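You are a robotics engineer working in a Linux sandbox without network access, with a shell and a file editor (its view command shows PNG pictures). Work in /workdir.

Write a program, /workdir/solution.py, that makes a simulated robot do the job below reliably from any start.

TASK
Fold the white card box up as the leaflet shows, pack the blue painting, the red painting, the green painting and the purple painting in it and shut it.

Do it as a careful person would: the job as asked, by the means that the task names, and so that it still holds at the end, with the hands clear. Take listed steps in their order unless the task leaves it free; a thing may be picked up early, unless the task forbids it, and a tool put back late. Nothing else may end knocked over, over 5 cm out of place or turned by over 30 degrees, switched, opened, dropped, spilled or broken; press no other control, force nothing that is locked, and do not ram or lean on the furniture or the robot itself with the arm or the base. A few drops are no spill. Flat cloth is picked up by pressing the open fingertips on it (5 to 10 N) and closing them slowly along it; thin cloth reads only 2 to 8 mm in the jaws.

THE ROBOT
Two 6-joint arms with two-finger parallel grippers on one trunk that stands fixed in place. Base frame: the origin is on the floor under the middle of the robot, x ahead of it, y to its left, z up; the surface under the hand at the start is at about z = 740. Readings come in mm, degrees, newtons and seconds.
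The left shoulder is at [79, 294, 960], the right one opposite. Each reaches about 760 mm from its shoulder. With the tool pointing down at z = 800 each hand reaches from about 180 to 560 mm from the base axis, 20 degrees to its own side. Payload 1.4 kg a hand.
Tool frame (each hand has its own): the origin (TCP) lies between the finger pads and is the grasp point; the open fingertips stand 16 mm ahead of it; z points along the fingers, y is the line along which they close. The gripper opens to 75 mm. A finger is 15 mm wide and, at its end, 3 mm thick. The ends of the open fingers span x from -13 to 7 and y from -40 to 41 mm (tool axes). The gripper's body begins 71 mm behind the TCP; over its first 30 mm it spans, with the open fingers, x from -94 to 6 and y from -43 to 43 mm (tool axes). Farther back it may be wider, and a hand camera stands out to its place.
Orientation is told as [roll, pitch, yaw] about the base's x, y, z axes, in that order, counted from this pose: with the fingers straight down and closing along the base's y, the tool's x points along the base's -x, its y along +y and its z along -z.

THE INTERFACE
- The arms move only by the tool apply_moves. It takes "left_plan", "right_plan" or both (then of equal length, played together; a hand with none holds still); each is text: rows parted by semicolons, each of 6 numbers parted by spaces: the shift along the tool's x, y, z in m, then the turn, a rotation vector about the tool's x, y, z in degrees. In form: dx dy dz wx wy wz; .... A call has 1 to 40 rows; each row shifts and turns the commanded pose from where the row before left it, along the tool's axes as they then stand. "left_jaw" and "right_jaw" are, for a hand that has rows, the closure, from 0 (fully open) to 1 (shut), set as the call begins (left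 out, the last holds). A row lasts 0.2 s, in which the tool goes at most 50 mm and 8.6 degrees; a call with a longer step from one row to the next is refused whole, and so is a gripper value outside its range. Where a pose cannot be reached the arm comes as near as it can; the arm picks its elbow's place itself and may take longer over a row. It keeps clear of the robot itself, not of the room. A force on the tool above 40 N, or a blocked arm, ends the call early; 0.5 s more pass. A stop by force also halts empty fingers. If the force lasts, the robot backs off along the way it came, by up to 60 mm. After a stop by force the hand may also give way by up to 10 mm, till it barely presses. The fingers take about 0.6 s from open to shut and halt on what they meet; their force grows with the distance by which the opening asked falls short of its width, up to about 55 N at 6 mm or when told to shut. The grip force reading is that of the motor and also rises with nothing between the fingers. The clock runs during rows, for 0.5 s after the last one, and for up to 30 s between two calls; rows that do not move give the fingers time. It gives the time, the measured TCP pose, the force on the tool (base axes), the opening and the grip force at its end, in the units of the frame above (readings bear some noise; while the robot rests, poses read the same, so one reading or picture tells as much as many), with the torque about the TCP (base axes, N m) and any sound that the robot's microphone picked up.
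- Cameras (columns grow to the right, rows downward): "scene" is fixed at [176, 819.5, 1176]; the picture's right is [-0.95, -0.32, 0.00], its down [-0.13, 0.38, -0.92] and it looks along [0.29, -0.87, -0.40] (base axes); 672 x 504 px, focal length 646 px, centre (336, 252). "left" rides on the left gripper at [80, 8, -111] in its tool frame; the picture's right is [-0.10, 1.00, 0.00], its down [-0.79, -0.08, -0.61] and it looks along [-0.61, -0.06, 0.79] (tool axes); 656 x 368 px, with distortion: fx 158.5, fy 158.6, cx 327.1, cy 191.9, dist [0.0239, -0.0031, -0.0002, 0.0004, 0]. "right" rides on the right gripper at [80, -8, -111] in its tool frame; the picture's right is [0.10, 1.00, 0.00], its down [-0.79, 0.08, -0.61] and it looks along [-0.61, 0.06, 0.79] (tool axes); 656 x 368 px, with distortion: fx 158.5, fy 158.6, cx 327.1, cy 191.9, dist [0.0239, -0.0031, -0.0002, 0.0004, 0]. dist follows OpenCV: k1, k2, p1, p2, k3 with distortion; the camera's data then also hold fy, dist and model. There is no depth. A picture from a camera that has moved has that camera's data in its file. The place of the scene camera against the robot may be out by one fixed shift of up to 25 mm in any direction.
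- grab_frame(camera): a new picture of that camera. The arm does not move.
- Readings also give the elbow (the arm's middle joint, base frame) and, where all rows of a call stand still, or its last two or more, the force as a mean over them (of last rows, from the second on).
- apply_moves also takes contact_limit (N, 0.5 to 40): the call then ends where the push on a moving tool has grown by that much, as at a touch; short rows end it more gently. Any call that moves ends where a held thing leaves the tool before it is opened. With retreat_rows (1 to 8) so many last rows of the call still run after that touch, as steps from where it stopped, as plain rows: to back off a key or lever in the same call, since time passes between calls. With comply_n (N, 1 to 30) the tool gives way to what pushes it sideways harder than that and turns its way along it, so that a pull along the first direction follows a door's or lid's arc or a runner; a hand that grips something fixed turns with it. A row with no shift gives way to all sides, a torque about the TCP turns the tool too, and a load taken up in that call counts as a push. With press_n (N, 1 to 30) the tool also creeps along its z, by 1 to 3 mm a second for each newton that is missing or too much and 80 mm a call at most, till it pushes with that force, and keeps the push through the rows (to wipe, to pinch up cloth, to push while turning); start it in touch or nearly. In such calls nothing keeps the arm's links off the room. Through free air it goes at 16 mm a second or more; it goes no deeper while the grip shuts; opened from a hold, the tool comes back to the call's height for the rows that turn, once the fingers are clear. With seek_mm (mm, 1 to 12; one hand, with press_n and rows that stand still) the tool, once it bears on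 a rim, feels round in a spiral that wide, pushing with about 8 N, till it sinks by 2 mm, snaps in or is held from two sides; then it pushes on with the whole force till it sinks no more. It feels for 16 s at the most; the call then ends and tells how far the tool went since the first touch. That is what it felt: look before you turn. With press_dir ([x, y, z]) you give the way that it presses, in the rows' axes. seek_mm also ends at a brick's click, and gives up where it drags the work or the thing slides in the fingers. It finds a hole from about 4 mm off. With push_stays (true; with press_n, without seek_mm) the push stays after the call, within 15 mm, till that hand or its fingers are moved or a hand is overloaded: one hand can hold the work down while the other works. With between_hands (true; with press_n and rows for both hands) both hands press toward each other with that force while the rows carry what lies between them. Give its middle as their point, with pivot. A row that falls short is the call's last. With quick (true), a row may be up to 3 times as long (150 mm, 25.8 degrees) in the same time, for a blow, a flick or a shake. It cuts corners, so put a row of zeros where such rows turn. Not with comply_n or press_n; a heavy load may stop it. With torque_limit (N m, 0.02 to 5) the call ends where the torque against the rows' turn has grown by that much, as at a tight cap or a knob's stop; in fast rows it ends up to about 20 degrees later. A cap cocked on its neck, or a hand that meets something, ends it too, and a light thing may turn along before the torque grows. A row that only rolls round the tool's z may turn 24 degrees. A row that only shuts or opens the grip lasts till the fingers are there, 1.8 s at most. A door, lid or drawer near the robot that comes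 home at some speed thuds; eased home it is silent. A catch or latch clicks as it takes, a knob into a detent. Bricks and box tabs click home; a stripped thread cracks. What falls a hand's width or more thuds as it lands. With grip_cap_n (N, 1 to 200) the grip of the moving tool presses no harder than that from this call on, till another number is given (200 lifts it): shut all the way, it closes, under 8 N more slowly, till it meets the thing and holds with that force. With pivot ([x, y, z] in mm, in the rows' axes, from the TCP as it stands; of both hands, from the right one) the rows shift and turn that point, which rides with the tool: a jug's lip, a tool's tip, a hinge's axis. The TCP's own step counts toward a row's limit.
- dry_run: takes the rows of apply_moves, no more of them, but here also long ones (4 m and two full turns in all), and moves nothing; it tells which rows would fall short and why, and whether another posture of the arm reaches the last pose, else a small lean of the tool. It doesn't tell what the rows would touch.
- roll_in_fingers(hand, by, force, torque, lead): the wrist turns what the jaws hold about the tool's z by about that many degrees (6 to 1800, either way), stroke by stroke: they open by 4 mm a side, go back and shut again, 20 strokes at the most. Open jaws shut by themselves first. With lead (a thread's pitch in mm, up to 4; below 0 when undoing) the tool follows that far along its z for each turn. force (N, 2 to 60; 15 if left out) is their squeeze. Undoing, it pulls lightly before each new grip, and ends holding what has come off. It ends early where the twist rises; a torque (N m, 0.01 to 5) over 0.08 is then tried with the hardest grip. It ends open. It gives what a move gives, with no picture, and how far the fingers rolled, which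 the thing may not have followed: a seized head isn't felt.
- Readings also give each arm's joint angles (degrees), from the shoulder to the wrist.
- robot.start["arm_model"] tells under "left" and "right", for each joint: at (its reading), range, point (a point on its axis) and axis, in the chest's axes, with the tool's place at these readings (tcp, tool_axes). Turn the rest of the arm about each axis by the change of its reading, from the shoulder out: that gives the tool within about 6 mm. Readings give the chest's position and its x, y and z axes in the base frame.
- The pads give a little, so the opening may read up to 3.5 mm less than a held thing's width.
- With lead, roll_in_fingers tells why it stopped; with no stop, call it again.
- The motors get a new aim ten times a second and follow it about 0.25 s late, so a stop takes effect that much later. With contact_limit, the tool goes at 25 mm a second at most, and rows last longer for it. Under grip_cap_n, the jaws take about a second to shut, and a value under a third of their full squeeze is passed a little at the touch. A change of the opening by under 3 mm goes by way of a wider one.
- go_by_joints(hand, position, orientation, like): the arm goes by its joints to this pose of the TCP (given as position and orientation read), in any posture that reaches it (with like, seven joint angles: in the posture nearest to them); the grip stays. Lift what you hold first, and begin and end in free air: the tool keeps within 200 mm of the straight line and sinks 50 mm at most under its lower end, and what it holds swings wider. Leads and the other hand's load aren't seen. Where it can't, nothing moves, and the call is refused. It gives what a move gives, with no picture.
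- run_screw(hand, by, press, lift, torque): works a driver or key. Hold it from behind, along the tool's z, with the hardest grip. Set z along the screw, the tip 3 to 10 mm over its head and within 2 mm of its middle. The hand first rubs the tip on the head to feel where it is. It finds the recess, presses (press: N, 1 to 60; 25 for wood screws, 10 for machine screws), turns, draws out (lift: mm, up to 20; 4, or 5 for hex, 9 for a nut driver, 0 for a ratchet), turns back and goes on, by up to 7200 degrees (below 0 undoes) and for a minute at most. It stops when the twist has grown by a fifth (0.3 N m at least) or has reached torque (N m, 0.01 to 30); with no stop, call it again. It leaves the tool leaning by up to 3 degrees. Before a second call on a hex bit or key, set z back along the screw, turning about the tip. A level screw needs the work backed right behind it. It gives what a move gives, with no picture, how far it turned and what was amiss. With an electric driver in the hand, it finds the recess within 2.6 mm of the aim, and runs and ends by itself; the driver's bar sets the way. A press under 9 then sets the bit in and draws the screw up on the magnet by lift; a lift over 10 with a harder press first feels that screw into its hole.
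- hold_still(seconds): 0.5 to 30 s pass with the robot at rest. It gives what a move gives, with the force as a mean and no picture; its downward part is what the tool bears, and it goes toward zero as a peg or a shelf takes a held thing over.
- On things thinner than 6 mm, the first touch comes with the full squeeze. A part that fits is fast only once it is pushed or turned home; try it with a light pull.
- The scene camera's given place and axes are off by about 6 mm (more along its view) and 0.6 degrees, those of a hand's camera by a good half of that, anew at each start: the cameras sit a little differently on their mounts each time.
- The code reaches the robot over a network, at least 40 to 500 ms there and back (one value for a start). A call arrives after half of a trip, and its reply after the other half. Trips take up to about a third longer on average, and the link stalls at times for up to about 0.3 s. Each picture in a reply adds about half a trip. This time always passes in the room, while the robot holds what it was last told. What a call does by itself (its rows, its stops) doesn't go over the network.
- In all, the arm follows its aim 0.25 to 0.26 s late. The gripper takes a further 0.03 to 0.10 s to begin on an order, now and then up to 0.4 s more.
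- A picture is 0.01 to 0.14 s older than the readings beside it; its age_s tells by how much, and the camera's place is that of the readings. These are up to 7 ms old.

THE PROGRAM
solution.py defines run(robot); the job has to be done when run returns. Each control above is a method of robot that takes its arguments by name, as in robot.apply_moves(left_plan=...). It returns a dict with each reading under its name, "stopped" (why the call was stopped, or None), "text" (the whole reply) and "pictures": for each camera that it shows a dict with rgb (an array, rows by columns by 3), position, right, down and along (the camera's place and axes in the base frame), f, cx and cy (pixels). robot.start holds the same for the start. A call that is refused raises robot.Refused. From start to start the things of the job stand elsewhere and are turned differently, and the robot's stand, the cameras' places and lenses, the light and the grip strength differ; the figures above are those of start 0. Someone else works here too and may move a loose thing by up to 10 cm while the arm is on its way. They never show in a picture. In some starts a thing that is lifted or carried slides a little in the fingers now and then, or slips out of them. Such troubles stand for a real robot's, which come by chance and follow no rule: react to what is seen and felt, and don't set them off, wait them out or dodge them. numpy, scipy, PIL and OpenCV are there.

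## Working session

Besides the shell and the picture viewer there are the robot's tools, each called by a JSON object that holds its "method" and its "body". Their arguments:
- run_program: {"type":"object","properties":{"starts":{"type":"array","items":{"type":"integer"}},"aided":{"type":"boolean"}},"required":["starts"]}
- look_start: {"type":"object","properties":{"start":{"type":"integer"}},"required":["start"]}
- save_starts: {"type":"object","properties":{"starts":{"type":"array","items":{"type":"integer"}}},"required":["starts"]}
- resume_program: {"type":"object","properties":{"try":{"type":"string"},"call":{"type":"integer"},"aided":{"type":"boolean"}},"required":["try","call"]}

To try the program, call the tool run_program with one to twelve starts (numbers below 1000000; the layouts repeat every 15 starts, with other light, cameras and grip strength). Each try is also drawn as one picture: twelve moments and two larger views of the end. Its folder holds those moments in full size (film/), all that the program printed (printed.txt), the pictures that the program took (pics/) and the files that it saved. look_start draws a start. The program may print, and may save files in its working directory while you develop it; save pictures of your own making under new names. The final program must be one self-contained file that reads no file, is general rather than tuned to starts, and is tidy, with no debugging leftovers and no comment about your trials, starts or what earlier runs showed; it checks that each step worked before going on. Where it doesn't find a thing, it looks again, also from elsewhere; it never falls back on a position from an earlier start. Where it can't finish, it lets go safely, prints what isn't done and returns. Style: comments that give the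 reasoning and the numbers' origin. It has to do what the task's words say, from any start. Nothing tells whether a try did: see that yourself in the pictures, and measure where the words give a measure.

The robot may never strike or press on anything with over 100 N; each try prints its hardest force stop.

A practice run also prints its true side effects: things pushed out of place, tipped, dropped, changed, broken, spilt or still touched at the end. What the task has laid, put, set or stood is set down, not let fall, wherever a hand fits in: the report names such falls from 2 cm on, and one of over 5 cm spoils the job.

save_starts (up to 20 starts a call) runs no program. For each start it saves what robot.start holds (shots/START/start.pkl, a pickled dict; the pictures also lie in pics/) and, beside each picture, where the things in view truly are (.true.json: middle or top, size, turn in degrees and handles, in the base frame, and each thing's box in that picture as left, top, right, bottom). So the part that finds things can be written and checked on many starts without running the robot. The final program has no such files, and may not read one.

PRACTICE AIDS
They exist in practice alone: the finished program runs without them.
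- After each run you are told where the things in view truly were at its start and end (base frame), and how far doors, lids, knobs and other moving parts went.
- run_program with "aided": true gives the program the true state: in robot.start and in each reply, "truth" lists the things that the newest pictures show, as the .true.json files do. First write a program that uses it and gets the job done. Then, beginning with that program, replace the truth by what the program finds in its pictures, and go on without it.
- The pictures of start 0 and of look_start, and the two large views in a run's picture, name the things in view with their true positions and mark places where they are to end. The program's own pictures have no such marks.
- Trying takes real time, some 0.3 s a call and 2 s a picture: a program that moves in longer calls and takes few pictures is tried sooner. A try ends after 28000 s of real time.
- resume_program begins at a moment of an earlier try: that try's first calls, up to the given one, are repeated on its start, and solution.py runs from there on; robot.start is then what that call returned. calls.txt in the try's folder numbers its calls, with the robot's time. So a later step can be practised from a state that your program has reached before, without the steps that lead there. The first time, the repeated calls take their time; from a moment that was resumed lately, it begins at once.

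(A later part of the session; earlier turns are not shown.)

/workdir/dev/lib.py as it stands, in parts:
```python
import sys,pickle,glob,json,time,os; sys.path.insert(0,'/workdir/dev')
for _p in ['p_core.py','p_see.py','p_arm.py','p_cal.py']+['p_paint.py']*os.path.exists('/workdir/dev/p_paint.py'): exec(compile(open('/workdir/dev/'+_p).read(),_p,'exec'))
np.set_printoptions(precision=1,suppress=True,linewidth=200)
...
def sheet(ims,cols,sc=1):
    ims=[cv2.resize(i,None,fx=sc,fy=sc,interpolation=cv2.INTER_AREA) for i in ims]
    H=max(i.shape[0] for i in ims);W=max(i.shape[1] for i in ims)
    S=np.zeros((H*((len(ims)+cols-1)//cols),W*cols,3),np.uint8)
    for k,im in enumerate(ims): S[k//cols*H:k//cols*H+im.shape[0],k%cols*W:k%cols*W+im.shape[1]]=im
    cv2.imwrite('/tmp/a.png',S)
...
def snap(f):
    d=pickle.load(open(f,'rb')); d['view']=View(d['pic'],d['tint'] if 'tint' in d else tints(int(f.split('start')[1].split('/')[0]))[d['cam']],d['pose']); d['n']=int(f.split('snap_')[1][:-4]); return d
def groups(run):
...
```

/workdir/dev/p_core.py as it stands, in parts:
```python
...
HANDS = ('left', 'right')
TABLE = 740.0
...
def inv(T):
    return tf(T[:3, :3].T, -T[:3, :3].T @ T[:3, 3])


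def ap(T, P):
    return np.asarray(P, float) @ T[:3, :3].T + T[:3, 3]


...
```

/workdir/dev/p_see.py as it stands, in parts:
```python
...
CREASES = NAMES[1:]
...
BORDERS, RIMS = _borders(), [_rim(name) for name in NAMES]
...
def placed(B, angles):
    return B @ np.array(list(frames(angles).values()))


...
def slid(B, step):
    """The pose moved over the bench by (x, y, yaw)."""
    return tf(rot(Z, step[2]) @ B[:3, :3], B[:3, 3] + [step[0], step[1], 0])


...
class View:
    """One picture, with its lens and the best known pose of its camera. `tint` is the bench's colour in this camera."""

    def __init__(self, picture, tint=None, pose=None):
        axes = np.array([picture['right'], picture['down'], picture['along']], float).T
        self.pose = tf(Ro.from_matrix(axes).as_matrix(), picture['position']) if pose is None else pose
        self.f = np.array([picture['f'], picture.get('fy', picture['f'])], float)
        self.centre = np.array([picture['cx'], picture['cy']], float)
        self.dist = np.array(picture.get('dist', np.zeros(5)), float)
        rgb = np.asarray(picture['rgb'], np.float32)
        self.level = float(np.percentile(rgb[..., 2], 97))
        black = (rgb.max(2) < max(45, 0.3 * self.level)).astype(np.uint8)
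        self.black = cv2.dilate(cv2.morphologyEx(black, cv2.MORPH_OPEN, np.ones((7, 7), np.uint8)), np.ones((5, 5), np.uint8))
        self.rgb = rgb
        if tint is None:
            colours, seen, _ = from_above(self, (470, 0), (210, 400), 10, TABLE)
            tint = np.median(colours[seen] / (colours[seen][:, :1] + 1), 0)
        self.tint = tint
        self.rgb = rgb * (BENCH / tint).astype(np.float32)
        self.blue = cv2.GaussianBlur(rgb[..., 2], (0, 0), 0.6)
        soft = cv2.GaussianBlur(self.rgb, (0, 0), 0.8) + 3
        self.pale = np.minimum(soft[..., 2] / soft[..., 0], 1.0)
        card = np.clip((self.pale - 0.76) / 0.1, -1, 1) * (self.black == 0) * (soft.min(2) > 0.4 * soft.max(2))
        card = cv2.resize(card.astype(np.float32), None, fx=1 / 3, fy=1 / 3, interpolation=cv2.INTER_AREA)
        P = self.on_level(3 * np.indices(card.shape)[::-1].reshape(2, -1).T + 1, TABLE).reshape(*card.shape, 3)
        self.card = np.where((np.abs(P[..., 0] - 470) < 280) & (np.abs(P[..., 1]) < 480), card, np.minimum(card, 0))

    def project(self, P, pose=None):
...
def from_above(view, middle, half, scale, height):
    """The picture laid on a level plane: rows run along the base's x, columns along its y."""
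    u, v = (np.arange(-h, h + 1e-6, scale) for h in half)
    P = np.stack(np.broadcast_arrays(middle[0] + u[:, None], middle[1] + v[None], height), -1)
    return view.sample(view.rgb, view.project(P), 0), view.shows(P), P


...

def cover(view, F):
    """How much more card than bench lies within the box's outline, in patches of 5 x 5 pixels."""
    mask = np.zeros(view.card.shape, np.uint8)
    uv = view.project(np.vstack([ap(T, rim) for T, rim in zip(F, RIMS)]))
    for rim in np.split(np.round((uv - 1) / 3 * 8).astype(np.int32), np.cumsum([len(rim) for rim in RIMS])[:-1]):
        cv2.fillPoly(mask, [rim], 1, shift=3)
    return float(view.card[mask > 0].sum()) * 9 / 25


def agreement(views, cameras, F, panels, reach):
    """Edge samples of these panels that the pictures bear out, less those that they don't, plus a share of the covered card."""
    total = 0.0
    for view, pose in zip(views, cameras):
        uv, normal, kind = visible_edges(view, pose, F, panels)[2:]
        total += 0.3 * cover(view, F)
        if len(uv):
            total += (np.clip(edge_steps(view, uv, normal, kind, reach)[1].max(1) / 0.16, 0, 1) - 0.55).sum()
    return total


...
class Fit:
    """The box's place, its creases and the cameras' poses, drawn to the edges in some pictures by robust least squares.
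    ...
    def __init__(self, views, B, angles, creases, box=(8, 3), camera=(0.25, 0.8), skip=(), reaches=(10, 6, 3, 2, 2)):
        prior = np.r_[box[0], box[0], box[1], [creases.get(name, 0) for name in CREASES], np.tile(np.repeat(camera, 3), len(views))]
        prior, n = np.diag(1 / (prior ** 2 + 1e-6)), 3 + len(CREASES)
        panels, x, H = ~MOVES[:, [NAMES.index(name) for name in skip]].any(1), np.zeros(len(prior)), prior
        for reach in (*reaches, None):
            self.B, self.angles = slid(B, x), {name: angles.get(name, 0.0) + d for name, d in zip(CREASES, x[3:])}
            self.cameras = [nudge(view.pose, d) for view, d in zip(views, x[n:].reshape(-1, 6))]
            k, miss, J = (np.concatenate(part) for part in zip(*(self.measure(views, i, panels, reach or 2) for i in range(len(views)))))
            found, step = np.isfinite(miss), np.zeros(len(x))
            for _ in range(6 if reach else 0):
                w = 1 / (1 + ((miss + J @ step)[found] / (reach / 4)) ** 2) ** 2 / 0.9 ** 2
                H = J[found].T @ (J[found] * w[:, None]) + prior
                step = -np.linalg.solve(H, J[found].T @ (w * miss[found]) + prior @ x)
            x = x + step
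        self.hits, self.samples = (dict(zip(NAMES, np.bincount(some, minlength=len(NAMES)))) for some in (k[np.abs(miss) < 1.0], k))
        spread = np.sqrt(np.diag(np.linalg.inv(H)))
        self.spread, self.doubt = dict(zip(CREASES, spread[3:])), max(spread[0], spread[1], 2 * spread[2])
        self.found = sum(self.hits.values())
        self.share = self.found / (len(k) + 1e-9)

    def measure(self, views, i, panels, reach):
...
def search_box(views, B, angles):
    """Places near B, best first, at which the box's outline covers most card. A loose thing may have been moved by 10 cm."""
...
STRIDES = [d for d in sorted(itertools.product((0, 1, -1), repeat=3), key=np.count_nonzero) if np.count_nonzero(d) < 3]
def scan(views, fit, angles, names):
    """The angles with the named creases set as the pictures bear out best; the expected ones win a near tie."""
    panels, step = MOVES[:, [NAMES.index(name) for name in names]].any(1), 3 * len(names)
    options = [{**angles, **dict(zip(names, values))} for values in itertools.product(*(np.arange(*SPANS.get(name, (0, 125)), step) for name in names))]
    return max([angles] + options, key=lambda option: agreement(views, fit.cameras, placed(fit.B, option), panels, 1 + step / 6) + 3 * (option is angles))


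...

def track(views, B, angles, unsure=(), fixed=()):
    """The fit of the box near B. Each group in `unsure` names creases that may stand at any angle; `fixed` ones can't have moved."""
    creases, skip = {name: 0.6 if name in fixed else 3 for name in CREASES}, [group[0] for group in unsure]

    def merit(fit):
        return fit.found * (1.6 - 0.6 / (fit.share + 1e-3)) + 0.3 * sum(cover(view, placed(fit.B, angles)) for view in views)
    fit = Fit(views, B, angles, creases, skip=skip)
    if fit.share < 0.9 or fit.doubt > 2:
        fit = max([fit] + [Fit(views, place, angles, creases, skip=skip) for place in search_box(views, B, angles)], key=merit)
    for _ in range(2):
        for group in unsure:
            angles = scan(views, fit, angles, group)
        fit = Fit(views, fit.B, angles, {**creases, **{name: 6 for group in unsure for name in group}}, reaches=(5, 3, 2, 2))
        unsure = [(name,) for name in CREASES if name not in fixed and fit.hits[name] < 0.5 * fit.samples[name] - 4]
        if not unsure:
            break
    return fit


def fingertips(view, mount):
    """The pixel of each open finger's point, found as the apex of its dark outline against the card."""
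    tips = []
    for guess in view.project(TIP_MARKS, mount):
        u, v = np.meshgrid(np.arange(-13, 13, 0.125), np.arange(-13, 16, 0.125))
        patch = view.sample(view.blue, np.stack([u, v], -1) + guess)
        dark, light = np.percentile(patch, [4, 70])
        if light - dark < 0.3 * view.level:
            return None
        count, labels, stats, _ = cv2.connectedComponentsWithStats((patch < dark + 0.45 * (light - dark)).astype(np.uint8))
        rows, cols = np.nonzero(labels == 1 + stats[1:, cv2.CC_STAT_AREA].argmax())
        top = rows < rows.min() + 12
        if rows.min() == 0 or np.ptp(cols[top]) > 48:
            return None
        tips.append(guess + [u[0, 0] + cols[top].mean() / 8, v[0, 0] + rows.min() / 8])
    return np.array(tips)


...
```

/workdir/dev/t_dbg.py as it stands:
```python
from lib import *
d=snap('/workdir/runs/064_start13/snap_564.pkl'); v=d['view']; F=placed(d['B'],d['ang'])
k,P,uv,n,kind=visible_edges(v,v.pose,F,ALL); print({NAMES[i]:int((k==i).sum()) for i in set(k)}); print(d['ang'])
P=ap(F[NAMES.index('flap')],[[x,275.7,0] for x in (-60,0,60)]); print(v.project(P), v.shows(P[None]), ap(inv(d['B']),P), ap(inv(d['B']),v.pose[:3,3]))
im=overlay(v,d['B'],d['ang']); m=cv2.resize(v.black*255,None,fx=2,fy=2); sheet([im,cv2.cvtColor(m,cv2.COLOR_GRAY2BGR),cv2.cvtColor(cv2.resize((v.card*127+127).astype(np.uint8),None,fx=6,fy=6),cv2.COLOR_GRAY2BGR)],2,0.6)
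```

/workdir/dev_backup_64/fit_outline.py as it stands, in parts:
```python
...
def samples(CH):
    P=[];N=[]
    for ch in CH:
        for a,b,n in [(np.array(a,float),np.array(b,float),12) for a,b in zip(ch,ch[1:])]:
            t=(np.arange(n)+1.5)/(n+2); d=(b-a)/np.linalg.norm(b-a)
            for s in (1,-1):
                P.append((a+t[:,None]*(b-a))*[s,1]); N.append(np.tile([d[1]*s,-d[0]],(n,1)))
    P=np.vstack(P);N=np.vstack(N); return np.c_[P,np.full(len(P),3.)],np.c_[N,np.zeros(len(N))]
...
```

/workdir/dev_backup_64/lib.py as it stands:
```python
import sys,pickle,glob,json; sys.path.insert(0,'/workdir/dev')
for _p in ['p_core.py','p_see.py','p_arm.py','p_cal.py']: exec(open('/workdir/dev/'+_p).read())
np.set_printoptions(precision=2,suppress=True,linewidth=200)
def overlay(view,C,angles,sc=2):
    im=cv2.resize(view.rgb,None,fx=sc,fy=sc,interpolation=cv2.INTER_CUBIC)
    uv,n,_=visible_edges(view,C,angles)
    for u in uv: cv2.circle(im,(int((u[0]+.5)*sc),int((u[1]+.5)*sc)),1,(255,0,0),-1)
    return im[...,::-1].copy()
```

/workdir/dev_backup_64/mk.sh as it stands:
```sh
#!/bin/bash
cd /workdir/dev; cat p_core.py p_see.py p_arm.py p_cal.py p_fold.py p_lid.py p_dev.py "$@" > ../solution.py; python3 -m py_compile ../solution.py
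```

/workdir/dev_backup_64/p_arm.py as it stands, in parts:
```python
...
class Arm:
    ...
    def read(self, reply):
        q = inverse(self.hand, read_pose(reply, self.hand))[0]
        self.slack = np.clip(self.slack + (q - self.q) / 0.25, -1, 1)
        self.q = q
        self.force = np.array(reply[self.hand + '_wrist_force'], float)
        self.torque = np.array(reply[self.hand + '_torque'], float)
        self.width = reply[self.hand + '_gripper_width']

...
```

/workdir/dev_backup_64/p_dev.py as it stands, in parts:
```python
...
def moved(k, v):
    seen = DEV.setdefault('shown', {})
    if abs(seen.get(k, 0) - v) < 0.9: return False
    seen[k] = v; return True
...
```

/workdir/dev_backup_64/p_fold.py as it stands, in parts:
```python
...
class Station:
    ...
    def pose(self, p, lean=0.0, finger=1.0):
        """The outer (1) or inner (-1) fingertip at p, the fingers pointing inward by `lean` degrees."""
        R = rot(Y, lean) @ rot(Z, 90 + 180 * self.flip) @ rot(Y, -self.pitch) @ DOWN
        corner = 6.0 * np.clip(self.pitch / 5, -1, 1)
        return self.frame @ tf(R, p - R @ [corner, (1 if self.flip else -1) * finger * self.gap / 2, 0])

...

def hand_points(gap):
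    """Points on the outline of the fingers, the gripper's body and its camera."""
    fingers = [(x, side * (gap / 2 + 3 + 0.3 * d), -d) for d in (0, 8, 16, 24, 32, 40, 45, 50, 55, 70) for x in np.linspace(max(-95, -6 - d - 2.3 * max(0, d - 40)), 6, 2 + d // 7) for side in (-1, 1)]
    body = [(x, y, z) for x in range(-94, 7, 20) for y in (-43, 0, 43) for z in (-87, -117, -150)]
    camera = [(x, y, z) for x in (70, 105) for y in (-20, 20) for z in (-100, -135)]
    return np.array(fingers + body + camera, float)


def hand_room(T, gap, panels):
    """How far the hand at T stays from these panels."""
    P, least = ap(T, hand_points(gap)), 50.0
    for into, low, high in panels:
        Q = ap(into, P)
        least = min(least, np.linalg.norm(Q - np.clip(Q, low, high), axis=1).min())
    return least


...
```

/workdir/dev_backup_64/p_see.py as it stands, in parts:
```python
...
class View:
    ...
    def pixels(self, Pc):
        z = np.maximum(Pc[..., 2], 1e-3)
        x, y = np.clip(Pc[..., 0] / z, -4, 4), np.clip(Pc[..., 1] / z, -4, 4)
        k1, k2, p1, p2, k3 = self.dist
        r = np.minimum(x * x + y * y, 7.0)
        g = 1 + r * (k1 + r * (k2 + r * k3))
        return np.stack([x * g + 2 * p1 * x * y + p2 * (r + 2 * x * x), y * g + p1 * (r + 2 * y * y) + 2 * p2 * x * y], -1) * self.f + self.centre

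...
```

View /tmp/a.png

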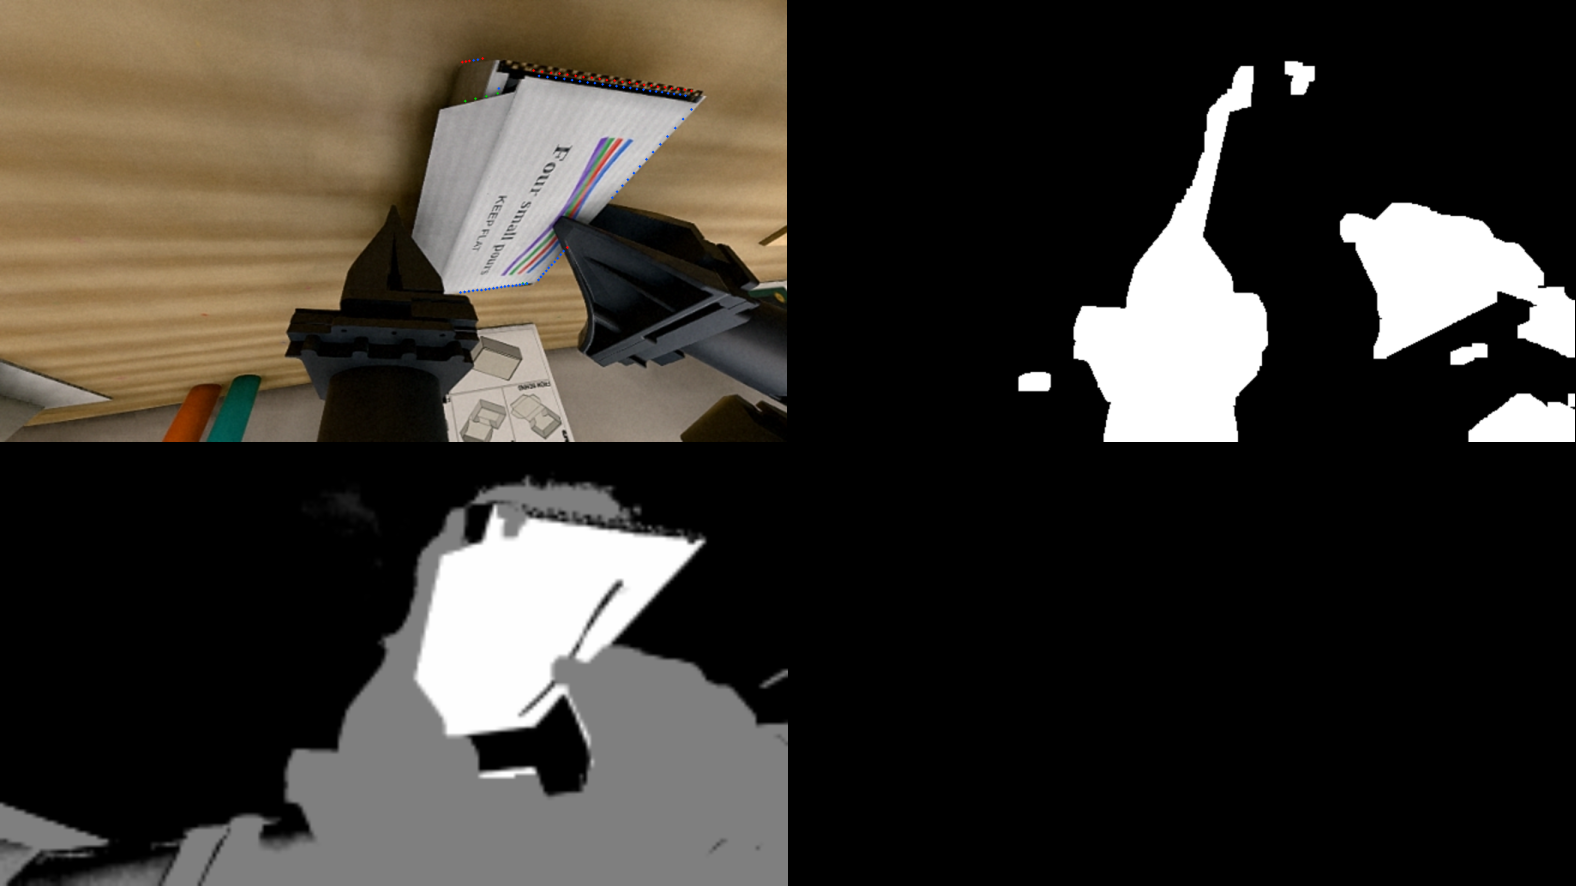

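```bash
cd /workdir/dev; python3 - <<'E'
s=open('p_see.py').read()
s=s.replace('''    """One picture, with its lens and the best known pose of its camera. `tint` is the bench's colour in this camera."""

    def __init__(self, picture, tint=None, pose=None):''','''    """One picture, with its lens and the best known pose of its camera.

    `tint` is the bench's colour in this camera; `hands` are the grippers' poses and openings, which tell their black from shadow.
    """

    def __init__(self, picture, tint=None, pose=None, hands=None):''')
s=s.replace('''        black = (rgb.max(2) < max(45, 0.3 * self.level)).astype(np.uint8)
        self.black = cv2.dilate(cv2.morphologyEx(black, cv2.MORPH_OPEN, np.ones((7, 7), np.uint8)), np.ones((5, 5), np.uint8))
''','''        black = (rgb.max(2) < max(45, 0.36 * self.level)).astype(np.uint8)
        if hands:
            near = np.zeros_like(black)
            for T, gap in hands:
                for part in hand_parts(gap):
                    P = ap(T, part)
                    P = P[ap(inv(self.pose), P)[:, 2] > 15]
                    if len(P):
                        cv2.fillConvexPoly(near, cv2.convexHull(self.project(P).astype(np.int32)), 1)
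            black &= cv2.dilate(near, np.ones((13, 13), np.uint8))
        self.black = cv2.dilate(cv2.morphologyEx(black, cv2.MORPH_OPEN, np.ones((3, 3) if hands else (9, 9), np.uint8)), np.ones((5, 5), np.uint8))
''')
a=s.index("def cover("); b=s.index("def agreement")
s=s[:a]+'''def cover(view, F):
    """How much more card than bench is seen where the box shows white faces, in patches of 5 x 5 pixels."""
    mask, eye = np.zeros(view.card.shape, np.uint8), view.pose[:3, 3]
    rims = [ap(T, rim) for T, rim in zip(F, RIMS)]
    outlines = np.split(np.round((view.project(np.vstack(rims)) - 1) / 3 * 8).astype(np.int32), np.cumsum([len(rim) for rim in RIMS])[:-1])
    side = np.sign(((eye - F[:, :3, 3]) * F[:, :3, 2]).sum(1))
    for k in np.argsort([(rim[:, 2].max() > TABLE + 12) * 1000 - np.linalg.norm(rim.mean(0) - eye) for rim in rims]):
        cv2.fillPoly(mask, [outlines[k]], int(side[k] * (F[k, 2, 2] + 0.35) > 0), shift=3)
    return float(view.card[mask > 0].sum()) * 9 / 25


'''+s[b:]
a=s.index("def track("); b=s.index("def fingertips")
s=s[:a]+'''def track(views, B, angles, unsure=(), fixed=()):
    """The fit of the box near B. Each group in `unsure` names creases that may stand at any angle; `fixed` ones can't have moved."""
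    creases = {name: 0.6 if name in fixed else 3 for name in CREASES}

    def settle(place):
        return Fit(views, place, angles, {name: spread / 3 for name, spread in creases.items()}, skip=[group[0] for group in unsure], reaches=(10, 8, 6, 4, 2, 2))

    def merit(fit):
        return fit.found - 0.8 * fit.missed + 0.3 * sum(cover(view, placed(fit.B, angles)) for view in views)
    fit = settle(B)
    if fit.share < 0.9 or fit.doubt > 2:
        fit = max([fit] + [settle(place) for place in search_box(views, B, angles)], key=merit)
        fit = max([fit] + [settle(slid(fit.B, 12 * np.array(d))) for d in STRIDES[1:] if not d[2]], key=merit)
    for _ in range(2):
        for group in unsure:
            angles = scan(views, fit, angles, group)
        fit = Fit(views, fit.B, angles, {**creases, **{name: 6 for group in unsure for name in group}}, reaches=(5, 3, 2, 2))
        unsure = [(name,) for name in CREASES if name not in fixed and fit.hits[name] < 0.4 * fit.samples[name] - 4]
        if not unsure:
            break
    return fit


'''+s[b:]
s=s.replace("        self.share = self.found / (len(k) + 1e-9)\n","        self.missed, self.share = len(k) - self.found, self.found / (len(k) + 1e-9)\n")
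open('p_see.py','w').write(s)
f=open('p_fold.py').read()
a=f.index("def hand_points"); b=f.index("def hand_room")
f=f[:a]+f[b:]
f=f.replace("ap(T, hand_points(gap))","ap(T, np.vstack(hand_parts(gap)))")
open('p_fold.py','w').write(f)
c=open('p_core.py').read()
c+='''

def hand_parts(gap):
    """Points on the outline of each finger, of the gripper's body and of its camera."""
    fingers = [[(x, side * (gap / 2 + t * (3 + 0.3 * d)), -d) for d in (0, 8, 16, 24, 32, 40, 45, 50, 55, 70) for t in (0, 1)
                for x in np.linspace(max(-95, -6 - d - 2.3 * max(0, d - 40)), 6, 2 + d // 7)] for side in (-1, 1)]
    body = [(x, y, z) for x in range(-94, 7, 20) for y in (-50, 0, 50) for z in (-62, -87, -117, -150, -200)]
    camera = [(x, y, z) for x in (70, 105) for y in (-20, 20) for z in (-100, -135)]
    return [np.array(part, float) for part in (*fingers, body, camera)]
'''
open('p_core.py','w').write(c)
s=open('lib.py').read()
s=s.replace(",d['pose']); d['n']",",d['pose'],[(d['tips'][h],d['widths'][h]) for h in HANDS] if d['cam']!='scene' else None); d['n']")
open('lib.py','w').write(s)
E
python3 t_dbg.py; time python3 t_track.py
```

```text
{'front': 9, 'inner': 1, 'lid': 22, 'flap': 15, 'sideR': 2, 'sideL': 25, 'wingR': 18, 'wingL': 22}
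{'earL': 89.5, 'top': 78.7, 'inner': 100.1, 'front': 89.5, 'sideL': 88.8, 'earR': 89.9, 'sideR': 88.8, 'heelL': 90.0, 'heelR': 90.0, 'back': 90.6, 'wingL': 97.4, 'lid': 85.2, 'wingR': 97.4, 'flap': 36.4}
[[358.2 107.7]
 [344.5 177.7]
 [336.2 220.4]] [[ True False False]] [[-60.  -89.8  36.4]
 [ -0.  -89.8  36.4]
 [ 60.  -89.8  36.4]] [ -79.7 -132.2  160.6]
54 159 carryR 1 heelL 0.1s hits 131 0.95 doubt 1.3 [ 0.2 -0.2] -0.2 heelL 9>4 true -1 (2,18/21)
54 201 carryL 1 heelL 1.0s hits 161 0.73 doubt 1.2 [-1.1  0.5] -0.0 heelL 93>-17 true -1 (1,5/21)
54 243 carryH 1 wingL 0.9s hits 136 0.83 doubt 1.2 [-0.3  0. ] -0.6 wingL 15>12 true 1 (5,6/12)
55 317 carryW 1 wingR 0.9s hits 178 0.93 doubt 1.2 [3.3 0.8] -0.1 
55 317 carryW 1 heelR 0.9s hits 171 0.90 doubt 1.2 [3.4 0.8] -0.1 
55 345 crackwL 2 back 1.2s hits 124 0.74 doubt 1.1 [-4.5  0.2] -0.9 
57 410 carryP 1 flap 0.9s hits 154 0.69 doubt 1.2 [ 2.5 -0.5] 0.1 flap 82>82 true 0 (6,0/0)
57 410 carryP 1 heelL 1.0s hits 161 0.72 doubt 1.2 [ 2.5 -0.5] 0.1 heelL 98>94 true 88 (1,12/21)
57 410 carryP 1 heelR 1.1s hits 150 0.63 doubt 1.2 [ 2.5 -0.5] 0.1 heelR 48>12 true 88 (6,2/25)
60 436 flap 2 heelL 1.9s hits 315 0.80 doubt 1.0 [0.8 1.1] 0.5 heelL 58>-0 true 88 (0,24/42)
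64 551 shut 2 wingR 2.2s hits 236 0.67 doubt 0.8 [ 0.7 -0.5] -0.1 wingR 71>123 true 97 (6,5/45)
64 563 shut 2 wingL 2.3s hits 166 0.75 doubt 0.8 [ 1.  -0.4] 0.3 wingL 31>91 true 97 (1,45/47)
64 563 shut 2 wingL 1.7s hits 180 0.81 doubt 0.8 [ 1.2 -0.5] 0.1 wingL 7>91 true 97 (1,46/47)
real	1m50.630s
user	1m41.627s
sys	0m0.474s
```

View /tmp/a.png

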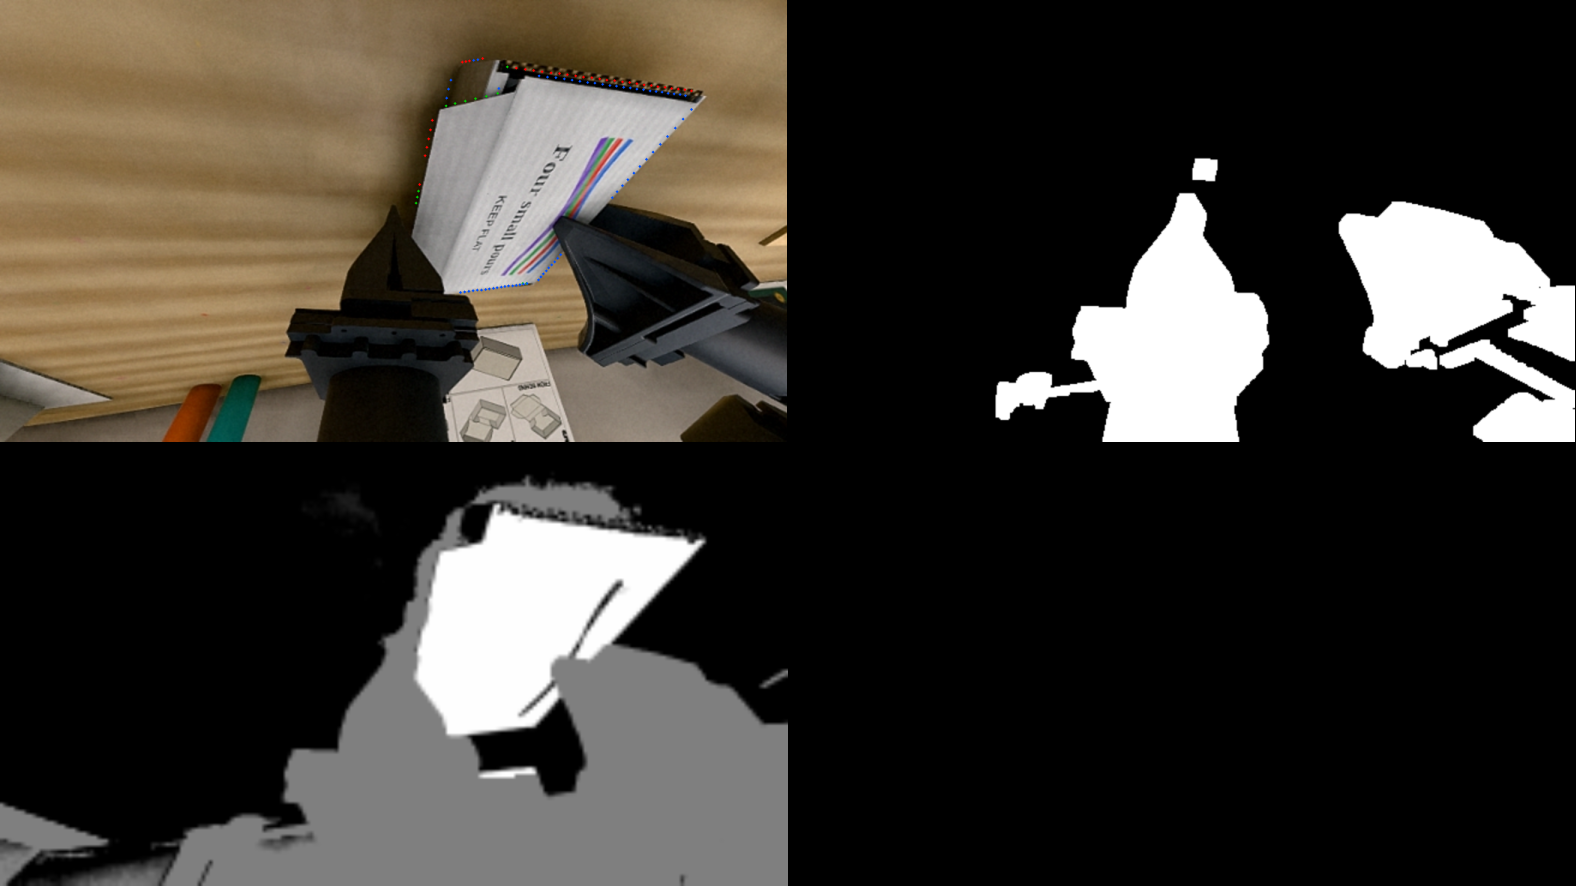

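```bash
cd /workdir/dev; cat > t_p.py <<'E'
from lib import *
ims=[]
for s in range(0,30):
    st=pickle.load(open('../shots/%d/start.pkl'%s,'rb')); T={}
    for cam in ('scene','left','right'):
        for t in json.load(open('../shots/%d/pics/000_%s.true.json'%(s,cam)))['things']: T[t['name']]=t
    row=[]
    for c,cam in (('blue','left'),('green','left'),('red','right'),('purple','right')):
        v=View(st['pictures'][cam]); t=T.get(c+' painting')
        row.append(np.clip(from_above(v,t['centre'],(70,70),1.5,756)[0],0,255).astype(np.uint8)[...,::-1] if t else np.zeros((94,94,3),np.uint8))
    ims.append(np.hstack(row))
    if s<15: print(s,[(k[:3],[int(x) for x in t['centre'][:2]],int(t['yaw'])) for k,t in T.items() if k.endswith('painting') or k=='white card box'],[(k,[int(x) for x in t['centre'][:2]]) for k,t in T.items() if 'centre' in t and 'card box ' not in k and not k.endswith('painting') and k!='white card box' and abs(t['centre'][1])<560 and t['centre'][0]<800])
sheet(ims,4)
E
python3 t_p.py
```

```text
0 [('whi', [398, 3], -119), ('blu', [256, 295], 66), ('red', [271, -252], 109), ('gre', [384, 279], -129), ('pur', [421, -230], -145)] []
1 [('whi', [468, 44], -95), ('blu', [317, 265], 61), ('red', [397, -142], -30), ('gre', [434, 270], 126), ('pur', [292, -118], 140)] [('yellow divider', [539, -525]), ('red divider', [497, -525]), ('blue divider', [455, -525]), ('divider rack', [456, -525])]
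2 [('whi', [390, -61], -87), ('blu', [284, 289], -51), ('red', [556, -216], -18), ('gre', [424, 185], -72), ('pur', [401, -311], -20)] []
3 [('whi', [447, 105], -101), ('blu', [394, 340], -95), ('red', [424, -153], 87), ('gre', [486, 383], 168), ('pur', [565, -125], -82)] []
4 [('whi', [458, 53], -105), ('blu', [628, 266], 165), ('red', [329, -209], -53), ('gre', [352, 265], 101), ('pur', [478, -201], 9)] [('yellow divider', [539, -525]), ('red divider', [497, -525]), ('blue divider', [455, -525]), ('divider rack', [456, -525])]
5 [('whi', [501, 82], 108), ('blu', [330, 240], 169), ('red', [273, -139], 142), ('gre', [559, 318], 19), ('pur', [463, -183], -85)] []
6 [('whi', [467, -80], -57), ('blu', [434, 198], 174), ('red', [338, -288], 157), ('gre', [305, 204], -74), ('pur', [558, -308], 132)] []
7 [('whi', [393, 11], -110), ('blu', [491, 309], -37), ('red', [422, -237], 59), ('gre', [634, 142], -37), ('pur', [321, -185], 87)] []
8 [('whi', [465, 70], -79), ('blu', [616, 289], 116), ('red', [475, -248], 107), ('gre', [414, 404], 158), ('pur', [424, -136], -13)] []
9 [('whi', [470, -21], -124), ('blu', [395, 325], -26), ('red', [350, -296], -84), ('gre', [451, 218], 0), ('pur', [579, -347], -142)] []
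10 [('whi', [409, -18], -79), ('blu', [331, 164], 169), ('red', [345, -243], -155), ('gre', [403, 275], -48), ('pur', [489, -228], 155)] []
11 [('whi', [419, 59], -93), ('blu', [480, 423], 13), ('red', [381, -156], -24), ('gre', [660, 245], 160), ('pur', [558, -181], 65)] [('yellow divider', [373, -525]), ('red divider', [415, -525]), ('blue divider', [455, -525])]
12 [('whi', [409, -47], -87), ('blu', [384, 156], -102), ('red', [397, -256], -43), ('gre', [569, 176], 149), ('pur', [515, -259], -26)] []
13 [('whi', [405, -11], -105), ('blu', [413, 195], -118), ('red', [397, -276], 41), ('gre', [638, 208], 61), ('pur', [588, -276], 140)] []
14 [('whi', [401, 11], -97), ('blu', [395, 281], -84), ('red', [284, -218], -170), ('gre', [282, 236], 124), ('pur', [444, -189], -126)] []
```

View /tmp/a.png

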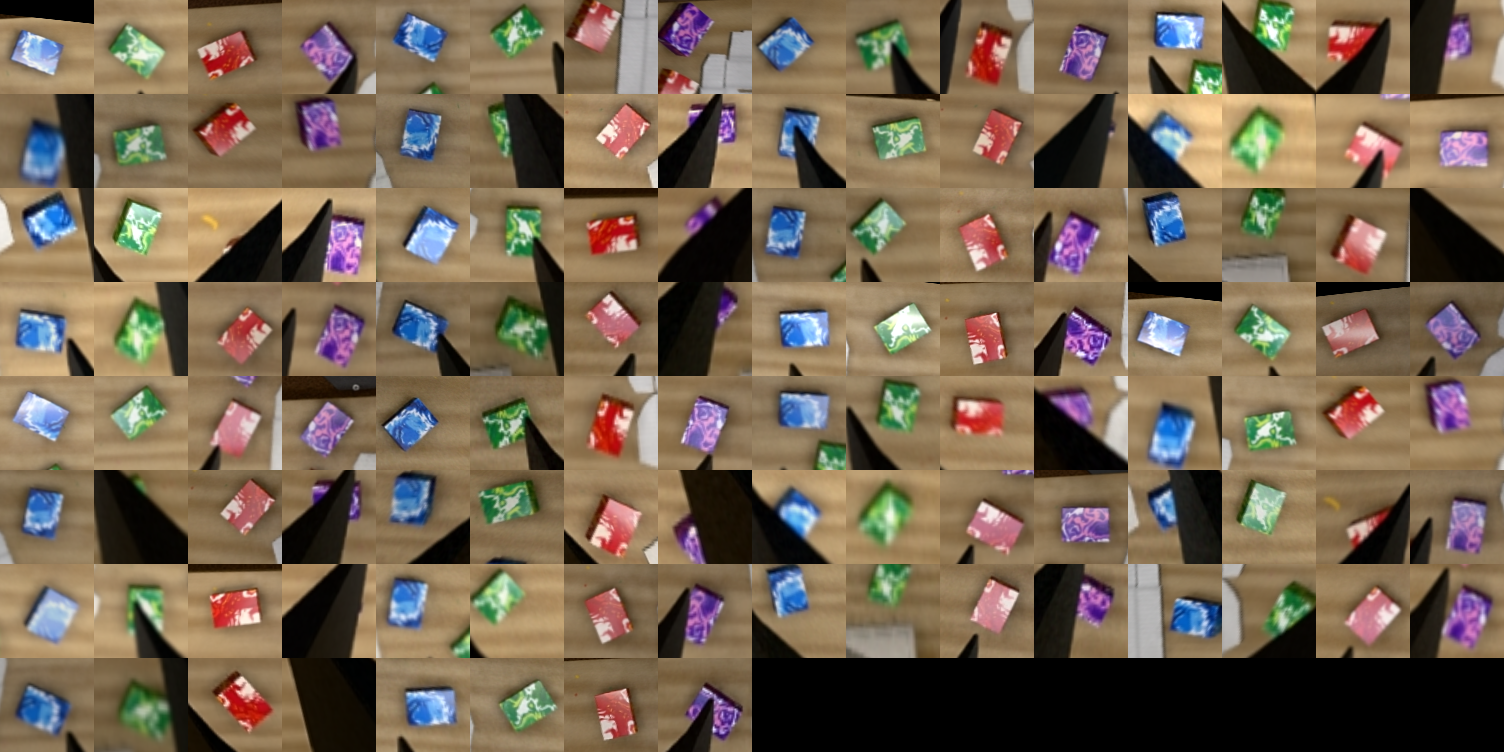

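```bash
cd /workdir/dev; ls; wc -l p_*.py; cat mk.sh; cat p_core.py
```

```text
e1.py
e10.py
e11.py
e12.py
e13.py
e14.py
e15.py
e16.py
e17.py
e18.py
e19.py
e2.py
e20.py
e21.py
e22.py
e23.py
e24.py
e25.py
e26.py
e27.py
e28.py
e29.py
e3.py
e30.py
e31.py
e32.py
e33.py
e34.py
e35.py
e4.py
e5.py
e6.py
e7.py
e8.py
e9.py
fit2.py
fit_outline.py
fitcol.py
kin.py
lg.sh
lib.py
mk.sh
mock.py
old_see.py
opt.py
ortho.py
p_arm.py
p_cal.py
p_core.py
p_dev.py
p_devmove.py
p_fold.py
p_lid.py
p_script.py
p_see.py
sheet.py
snaps.py
spheres.npy
t_col.py
t_dbg.py
t_fit.py
t_p.py
t_track.py
  287 p_arm.py
   93 p_cal.py
  134 p_core.py
  106 p_dev.py
   49 p_devmove.py
  386 p_fold.py
   52 p_lid.py
   44 p_script.py
  406 p_see.py
 1557 total
#!/bin/bash
cd /workdir/dev; cat p_core.py p_see.py p_arm.py p_cal.py p_fold.py p_lid.py p_dev.py "$@" > ../solution.py; python3 -m py_compile ../solution.py
import itertools

import numpy as np
import cv2
from scipy.optimize import least_squares
from scipy.spatial import ConvexHull
from scipy.spatial.distance import cdist
from scipy.spatial.transform import Rotation as Ro

HANDS = ('left', 'right')
TABLE = 740.0
X, Y, Z = np.eye(3)


def rot(axis, deg):
    axis = np.asarray(axis, float)
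    return cv2.Rodrigues(axis / np.linalg.norm(axis) * np.radians(deg))[0]


def rotvec(R):
    return np.degrees(Ro.from_matrix(R).as_rotvec())


def tf(R=None, p=None):
    T = np.eye(4)
    if R is not None:
        T[:3, :3] = R
    if p is not None:
        T[:3, 3] = p
    return T


def inv(T):
    return tf(T[:3, :3].T, -T[:3, :3].T @ T[:3, 3])


def ap(T, P):
    return np.asarray(P, float) @ T[:3, :3].T + T[:3, 3]


def about(axis, deg, point):
    R = rot(axis, deg)
    point = np.asarray(point, float)
    return tf(R, point - R @ point)


def shifted(T, d):
    return tf(T[:3, :3], T[:3, 3] + np.asarray(d, float))


def blend(A, B, t):
    w = Ro.from_matrix(A[:3, :3].T @ B[:3, :3]).as_rotvec()
    return tf(A[:3, :3] @ cv2.Rodrigues(w * t)[0], A[:3, 3] * (1 - t) + B[:3, 3] * t)


def wrap(a):
    return (a + 180.0) % 360.0 - 180.0


DOWN = np.diag([-1.0, 1.0, -1.0])
SIGN = {'left': -1.0, 'right': 1.0}
HOME = np.array([[0.0, 0, 1], [0, 1, 0], [-1, 0, 0]])
LIMITS = np.array([[-148, 173], [-88, 118], [2, 175], [-88, 88], [2, 178], [-118, 118.0]])
UPPER, FORE, WRIST = 264.0, np.array([245.0, 60.0]), 74.0
TIP = 15.5
WRIST_TO_TIP = np.array([44.0, 0.0, 166.3 + TIP])


def arm_base(hand):
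    return np.array([60.0, -300.0 * SIGN[hand], 960.0])


def link_frames(hand, q):
    """The frames of upper arm, forearm, the two wrist links and the fingertips, for six joint angles."""
    s = SIGN[hand]
    R1 = rot(Z, s * q[0])
    R2 = R1 @ rot(Y, q[1])
    R3 = R2 @ rot(Y, q[2] - 90)
    R4 = R3 @ rot(Y, q[3])
    R5 = R4 @ rot(Z, -s * (q[4] - 90))
    R = R5 @ rot(X, s * q[5]) @ HOME
    shoulder = arm_base(hand) + R1 @ [20, 0, 0]
    elbow = shoulder + R2 @ [0, 0, UPPER]
    fourth = elbow + R3 @ [FORE[0], 0, FORE[1]]
    wrist = fourth + R4 @ [WRIST, 0, 0]
    return np.array([tf(R2, shoulder), tf(R3, elbow), tf(R4, fourth), tf(R5, wrist), tf(R, wrist + R @ WRIST_TO_TIP)])


def forward(hand, q):
    """The fingertips' pose, and each joint's point and axis."""
    s, F = SIGN[hand], link_frames(hand, q)
    across = F[0, :3, 1]
    return F[4], np.array([arm_base(hand), *F[[0, 1, 2, 3, 3], :3, 3]]), np.array([s * Z, across, across, across, -s * F[2, :3, 2], s * F[3, :3, 0]])


def inverse(hand, T):
    """Joint angles (elbow up) for a tool pose, and the least room (degrees) left to a joint's end."""
    s = SIGN[hand]
    w = T[:3, 3] - T[:3, :3] @ WRIST_TO_TIP - arm_base(hand)
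    yaw = np.degrees(np.arctan2(w[1], w[0]))
    M = rot(Z, -yaw) @ T[:3, :3] @ HOME.T
    side = np.degrees(np.arcsin(np.clip(M[1, 0], -1, 1)))
    pitch = np.degrees(np.arctan2(-M[2, 0], M[0, 0]))
    if pitch < -90:
        pitch += 360
    roll = np.degrees(np.arctan2(-M[1, 2], M[1, 1]))
    r = np.hypot(w[0], w[1]) - 20 - WRIST * np.cos(np.radians(pitch))
    h = w[2] + WRIST * np.sin(np.radians(pitch))
    d, fore = np.hypot(r, h), np.hypot(*FORE)
    bend = np.degrees(np.arccos(np.clip((d * d - UPPER ** 2 - fore ** 2) / (2 * UPPER * fore), -1, 1)))
    lean = np.degrees(np.arctan2(r, h) - np.arctan2(fore * np.sin(np.radians(bend)), UPPER + fore * np.cos(np.radians(bend))))
    elbow = bend + np.degrees(np.arctan2(FORE[1], FORE[0]))
    q = np.array([s * yaw, lean, elbow, pitch - lean - elbow + 90, 90 - s * side, s * roll])
    room = min((q - LIMITS[:, 0]).min(), (LIMITS[:, 1] - q).min(), bend - 15 - max(0, d - UPPER - fore))
    return q, room


def read_pose(reply, hand):
    R = Ro.from_euler('xyz', reply[hand + '_orientation'], degrees=True).as_matrix() @ DOWN
    return tf(R, reply[hand + '_position'] + TIP * R[:, 2])


def tool(p, yaw=0.0, pitch=0.0, roll=0.0):
    """pitch > 0: fingers point forward (away from the camera's side); roll > 0: fingers point to the left."""
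    return tf(rot(Z, yaw) @ rot(Y, -pitch) @ rot(X, roll) @ DOWN, p)


def hand_parts(gap):
    """Points on the outline of each finger, of the gripper's body and of its camera."""
    fingers = [[(x, side * (gap / 2 + t * (3 + 0.3 * d)), -d) for d in (0, 8, 16, 24, 32, 40, 45, 50, 55, 70) for t in (0, 1)
                for x in np.linspace(max(-95, -6 - d - 2.3 * max(0, d - 40)), 6, 2 + d // 7)] for side in (-1, 1)]
    body = [(x, y, z) for x in range(-94, 7, 20) for y in (-50, 0, 50) for z in (-62, -87, -117, -150, -200)]
    camera = [(x, y, z) for x in (70, 105) for y in (-20, 20) for z in (-100, -135)]
    return [np.array(part, float) for part in (*fingers, body, camera)]
```

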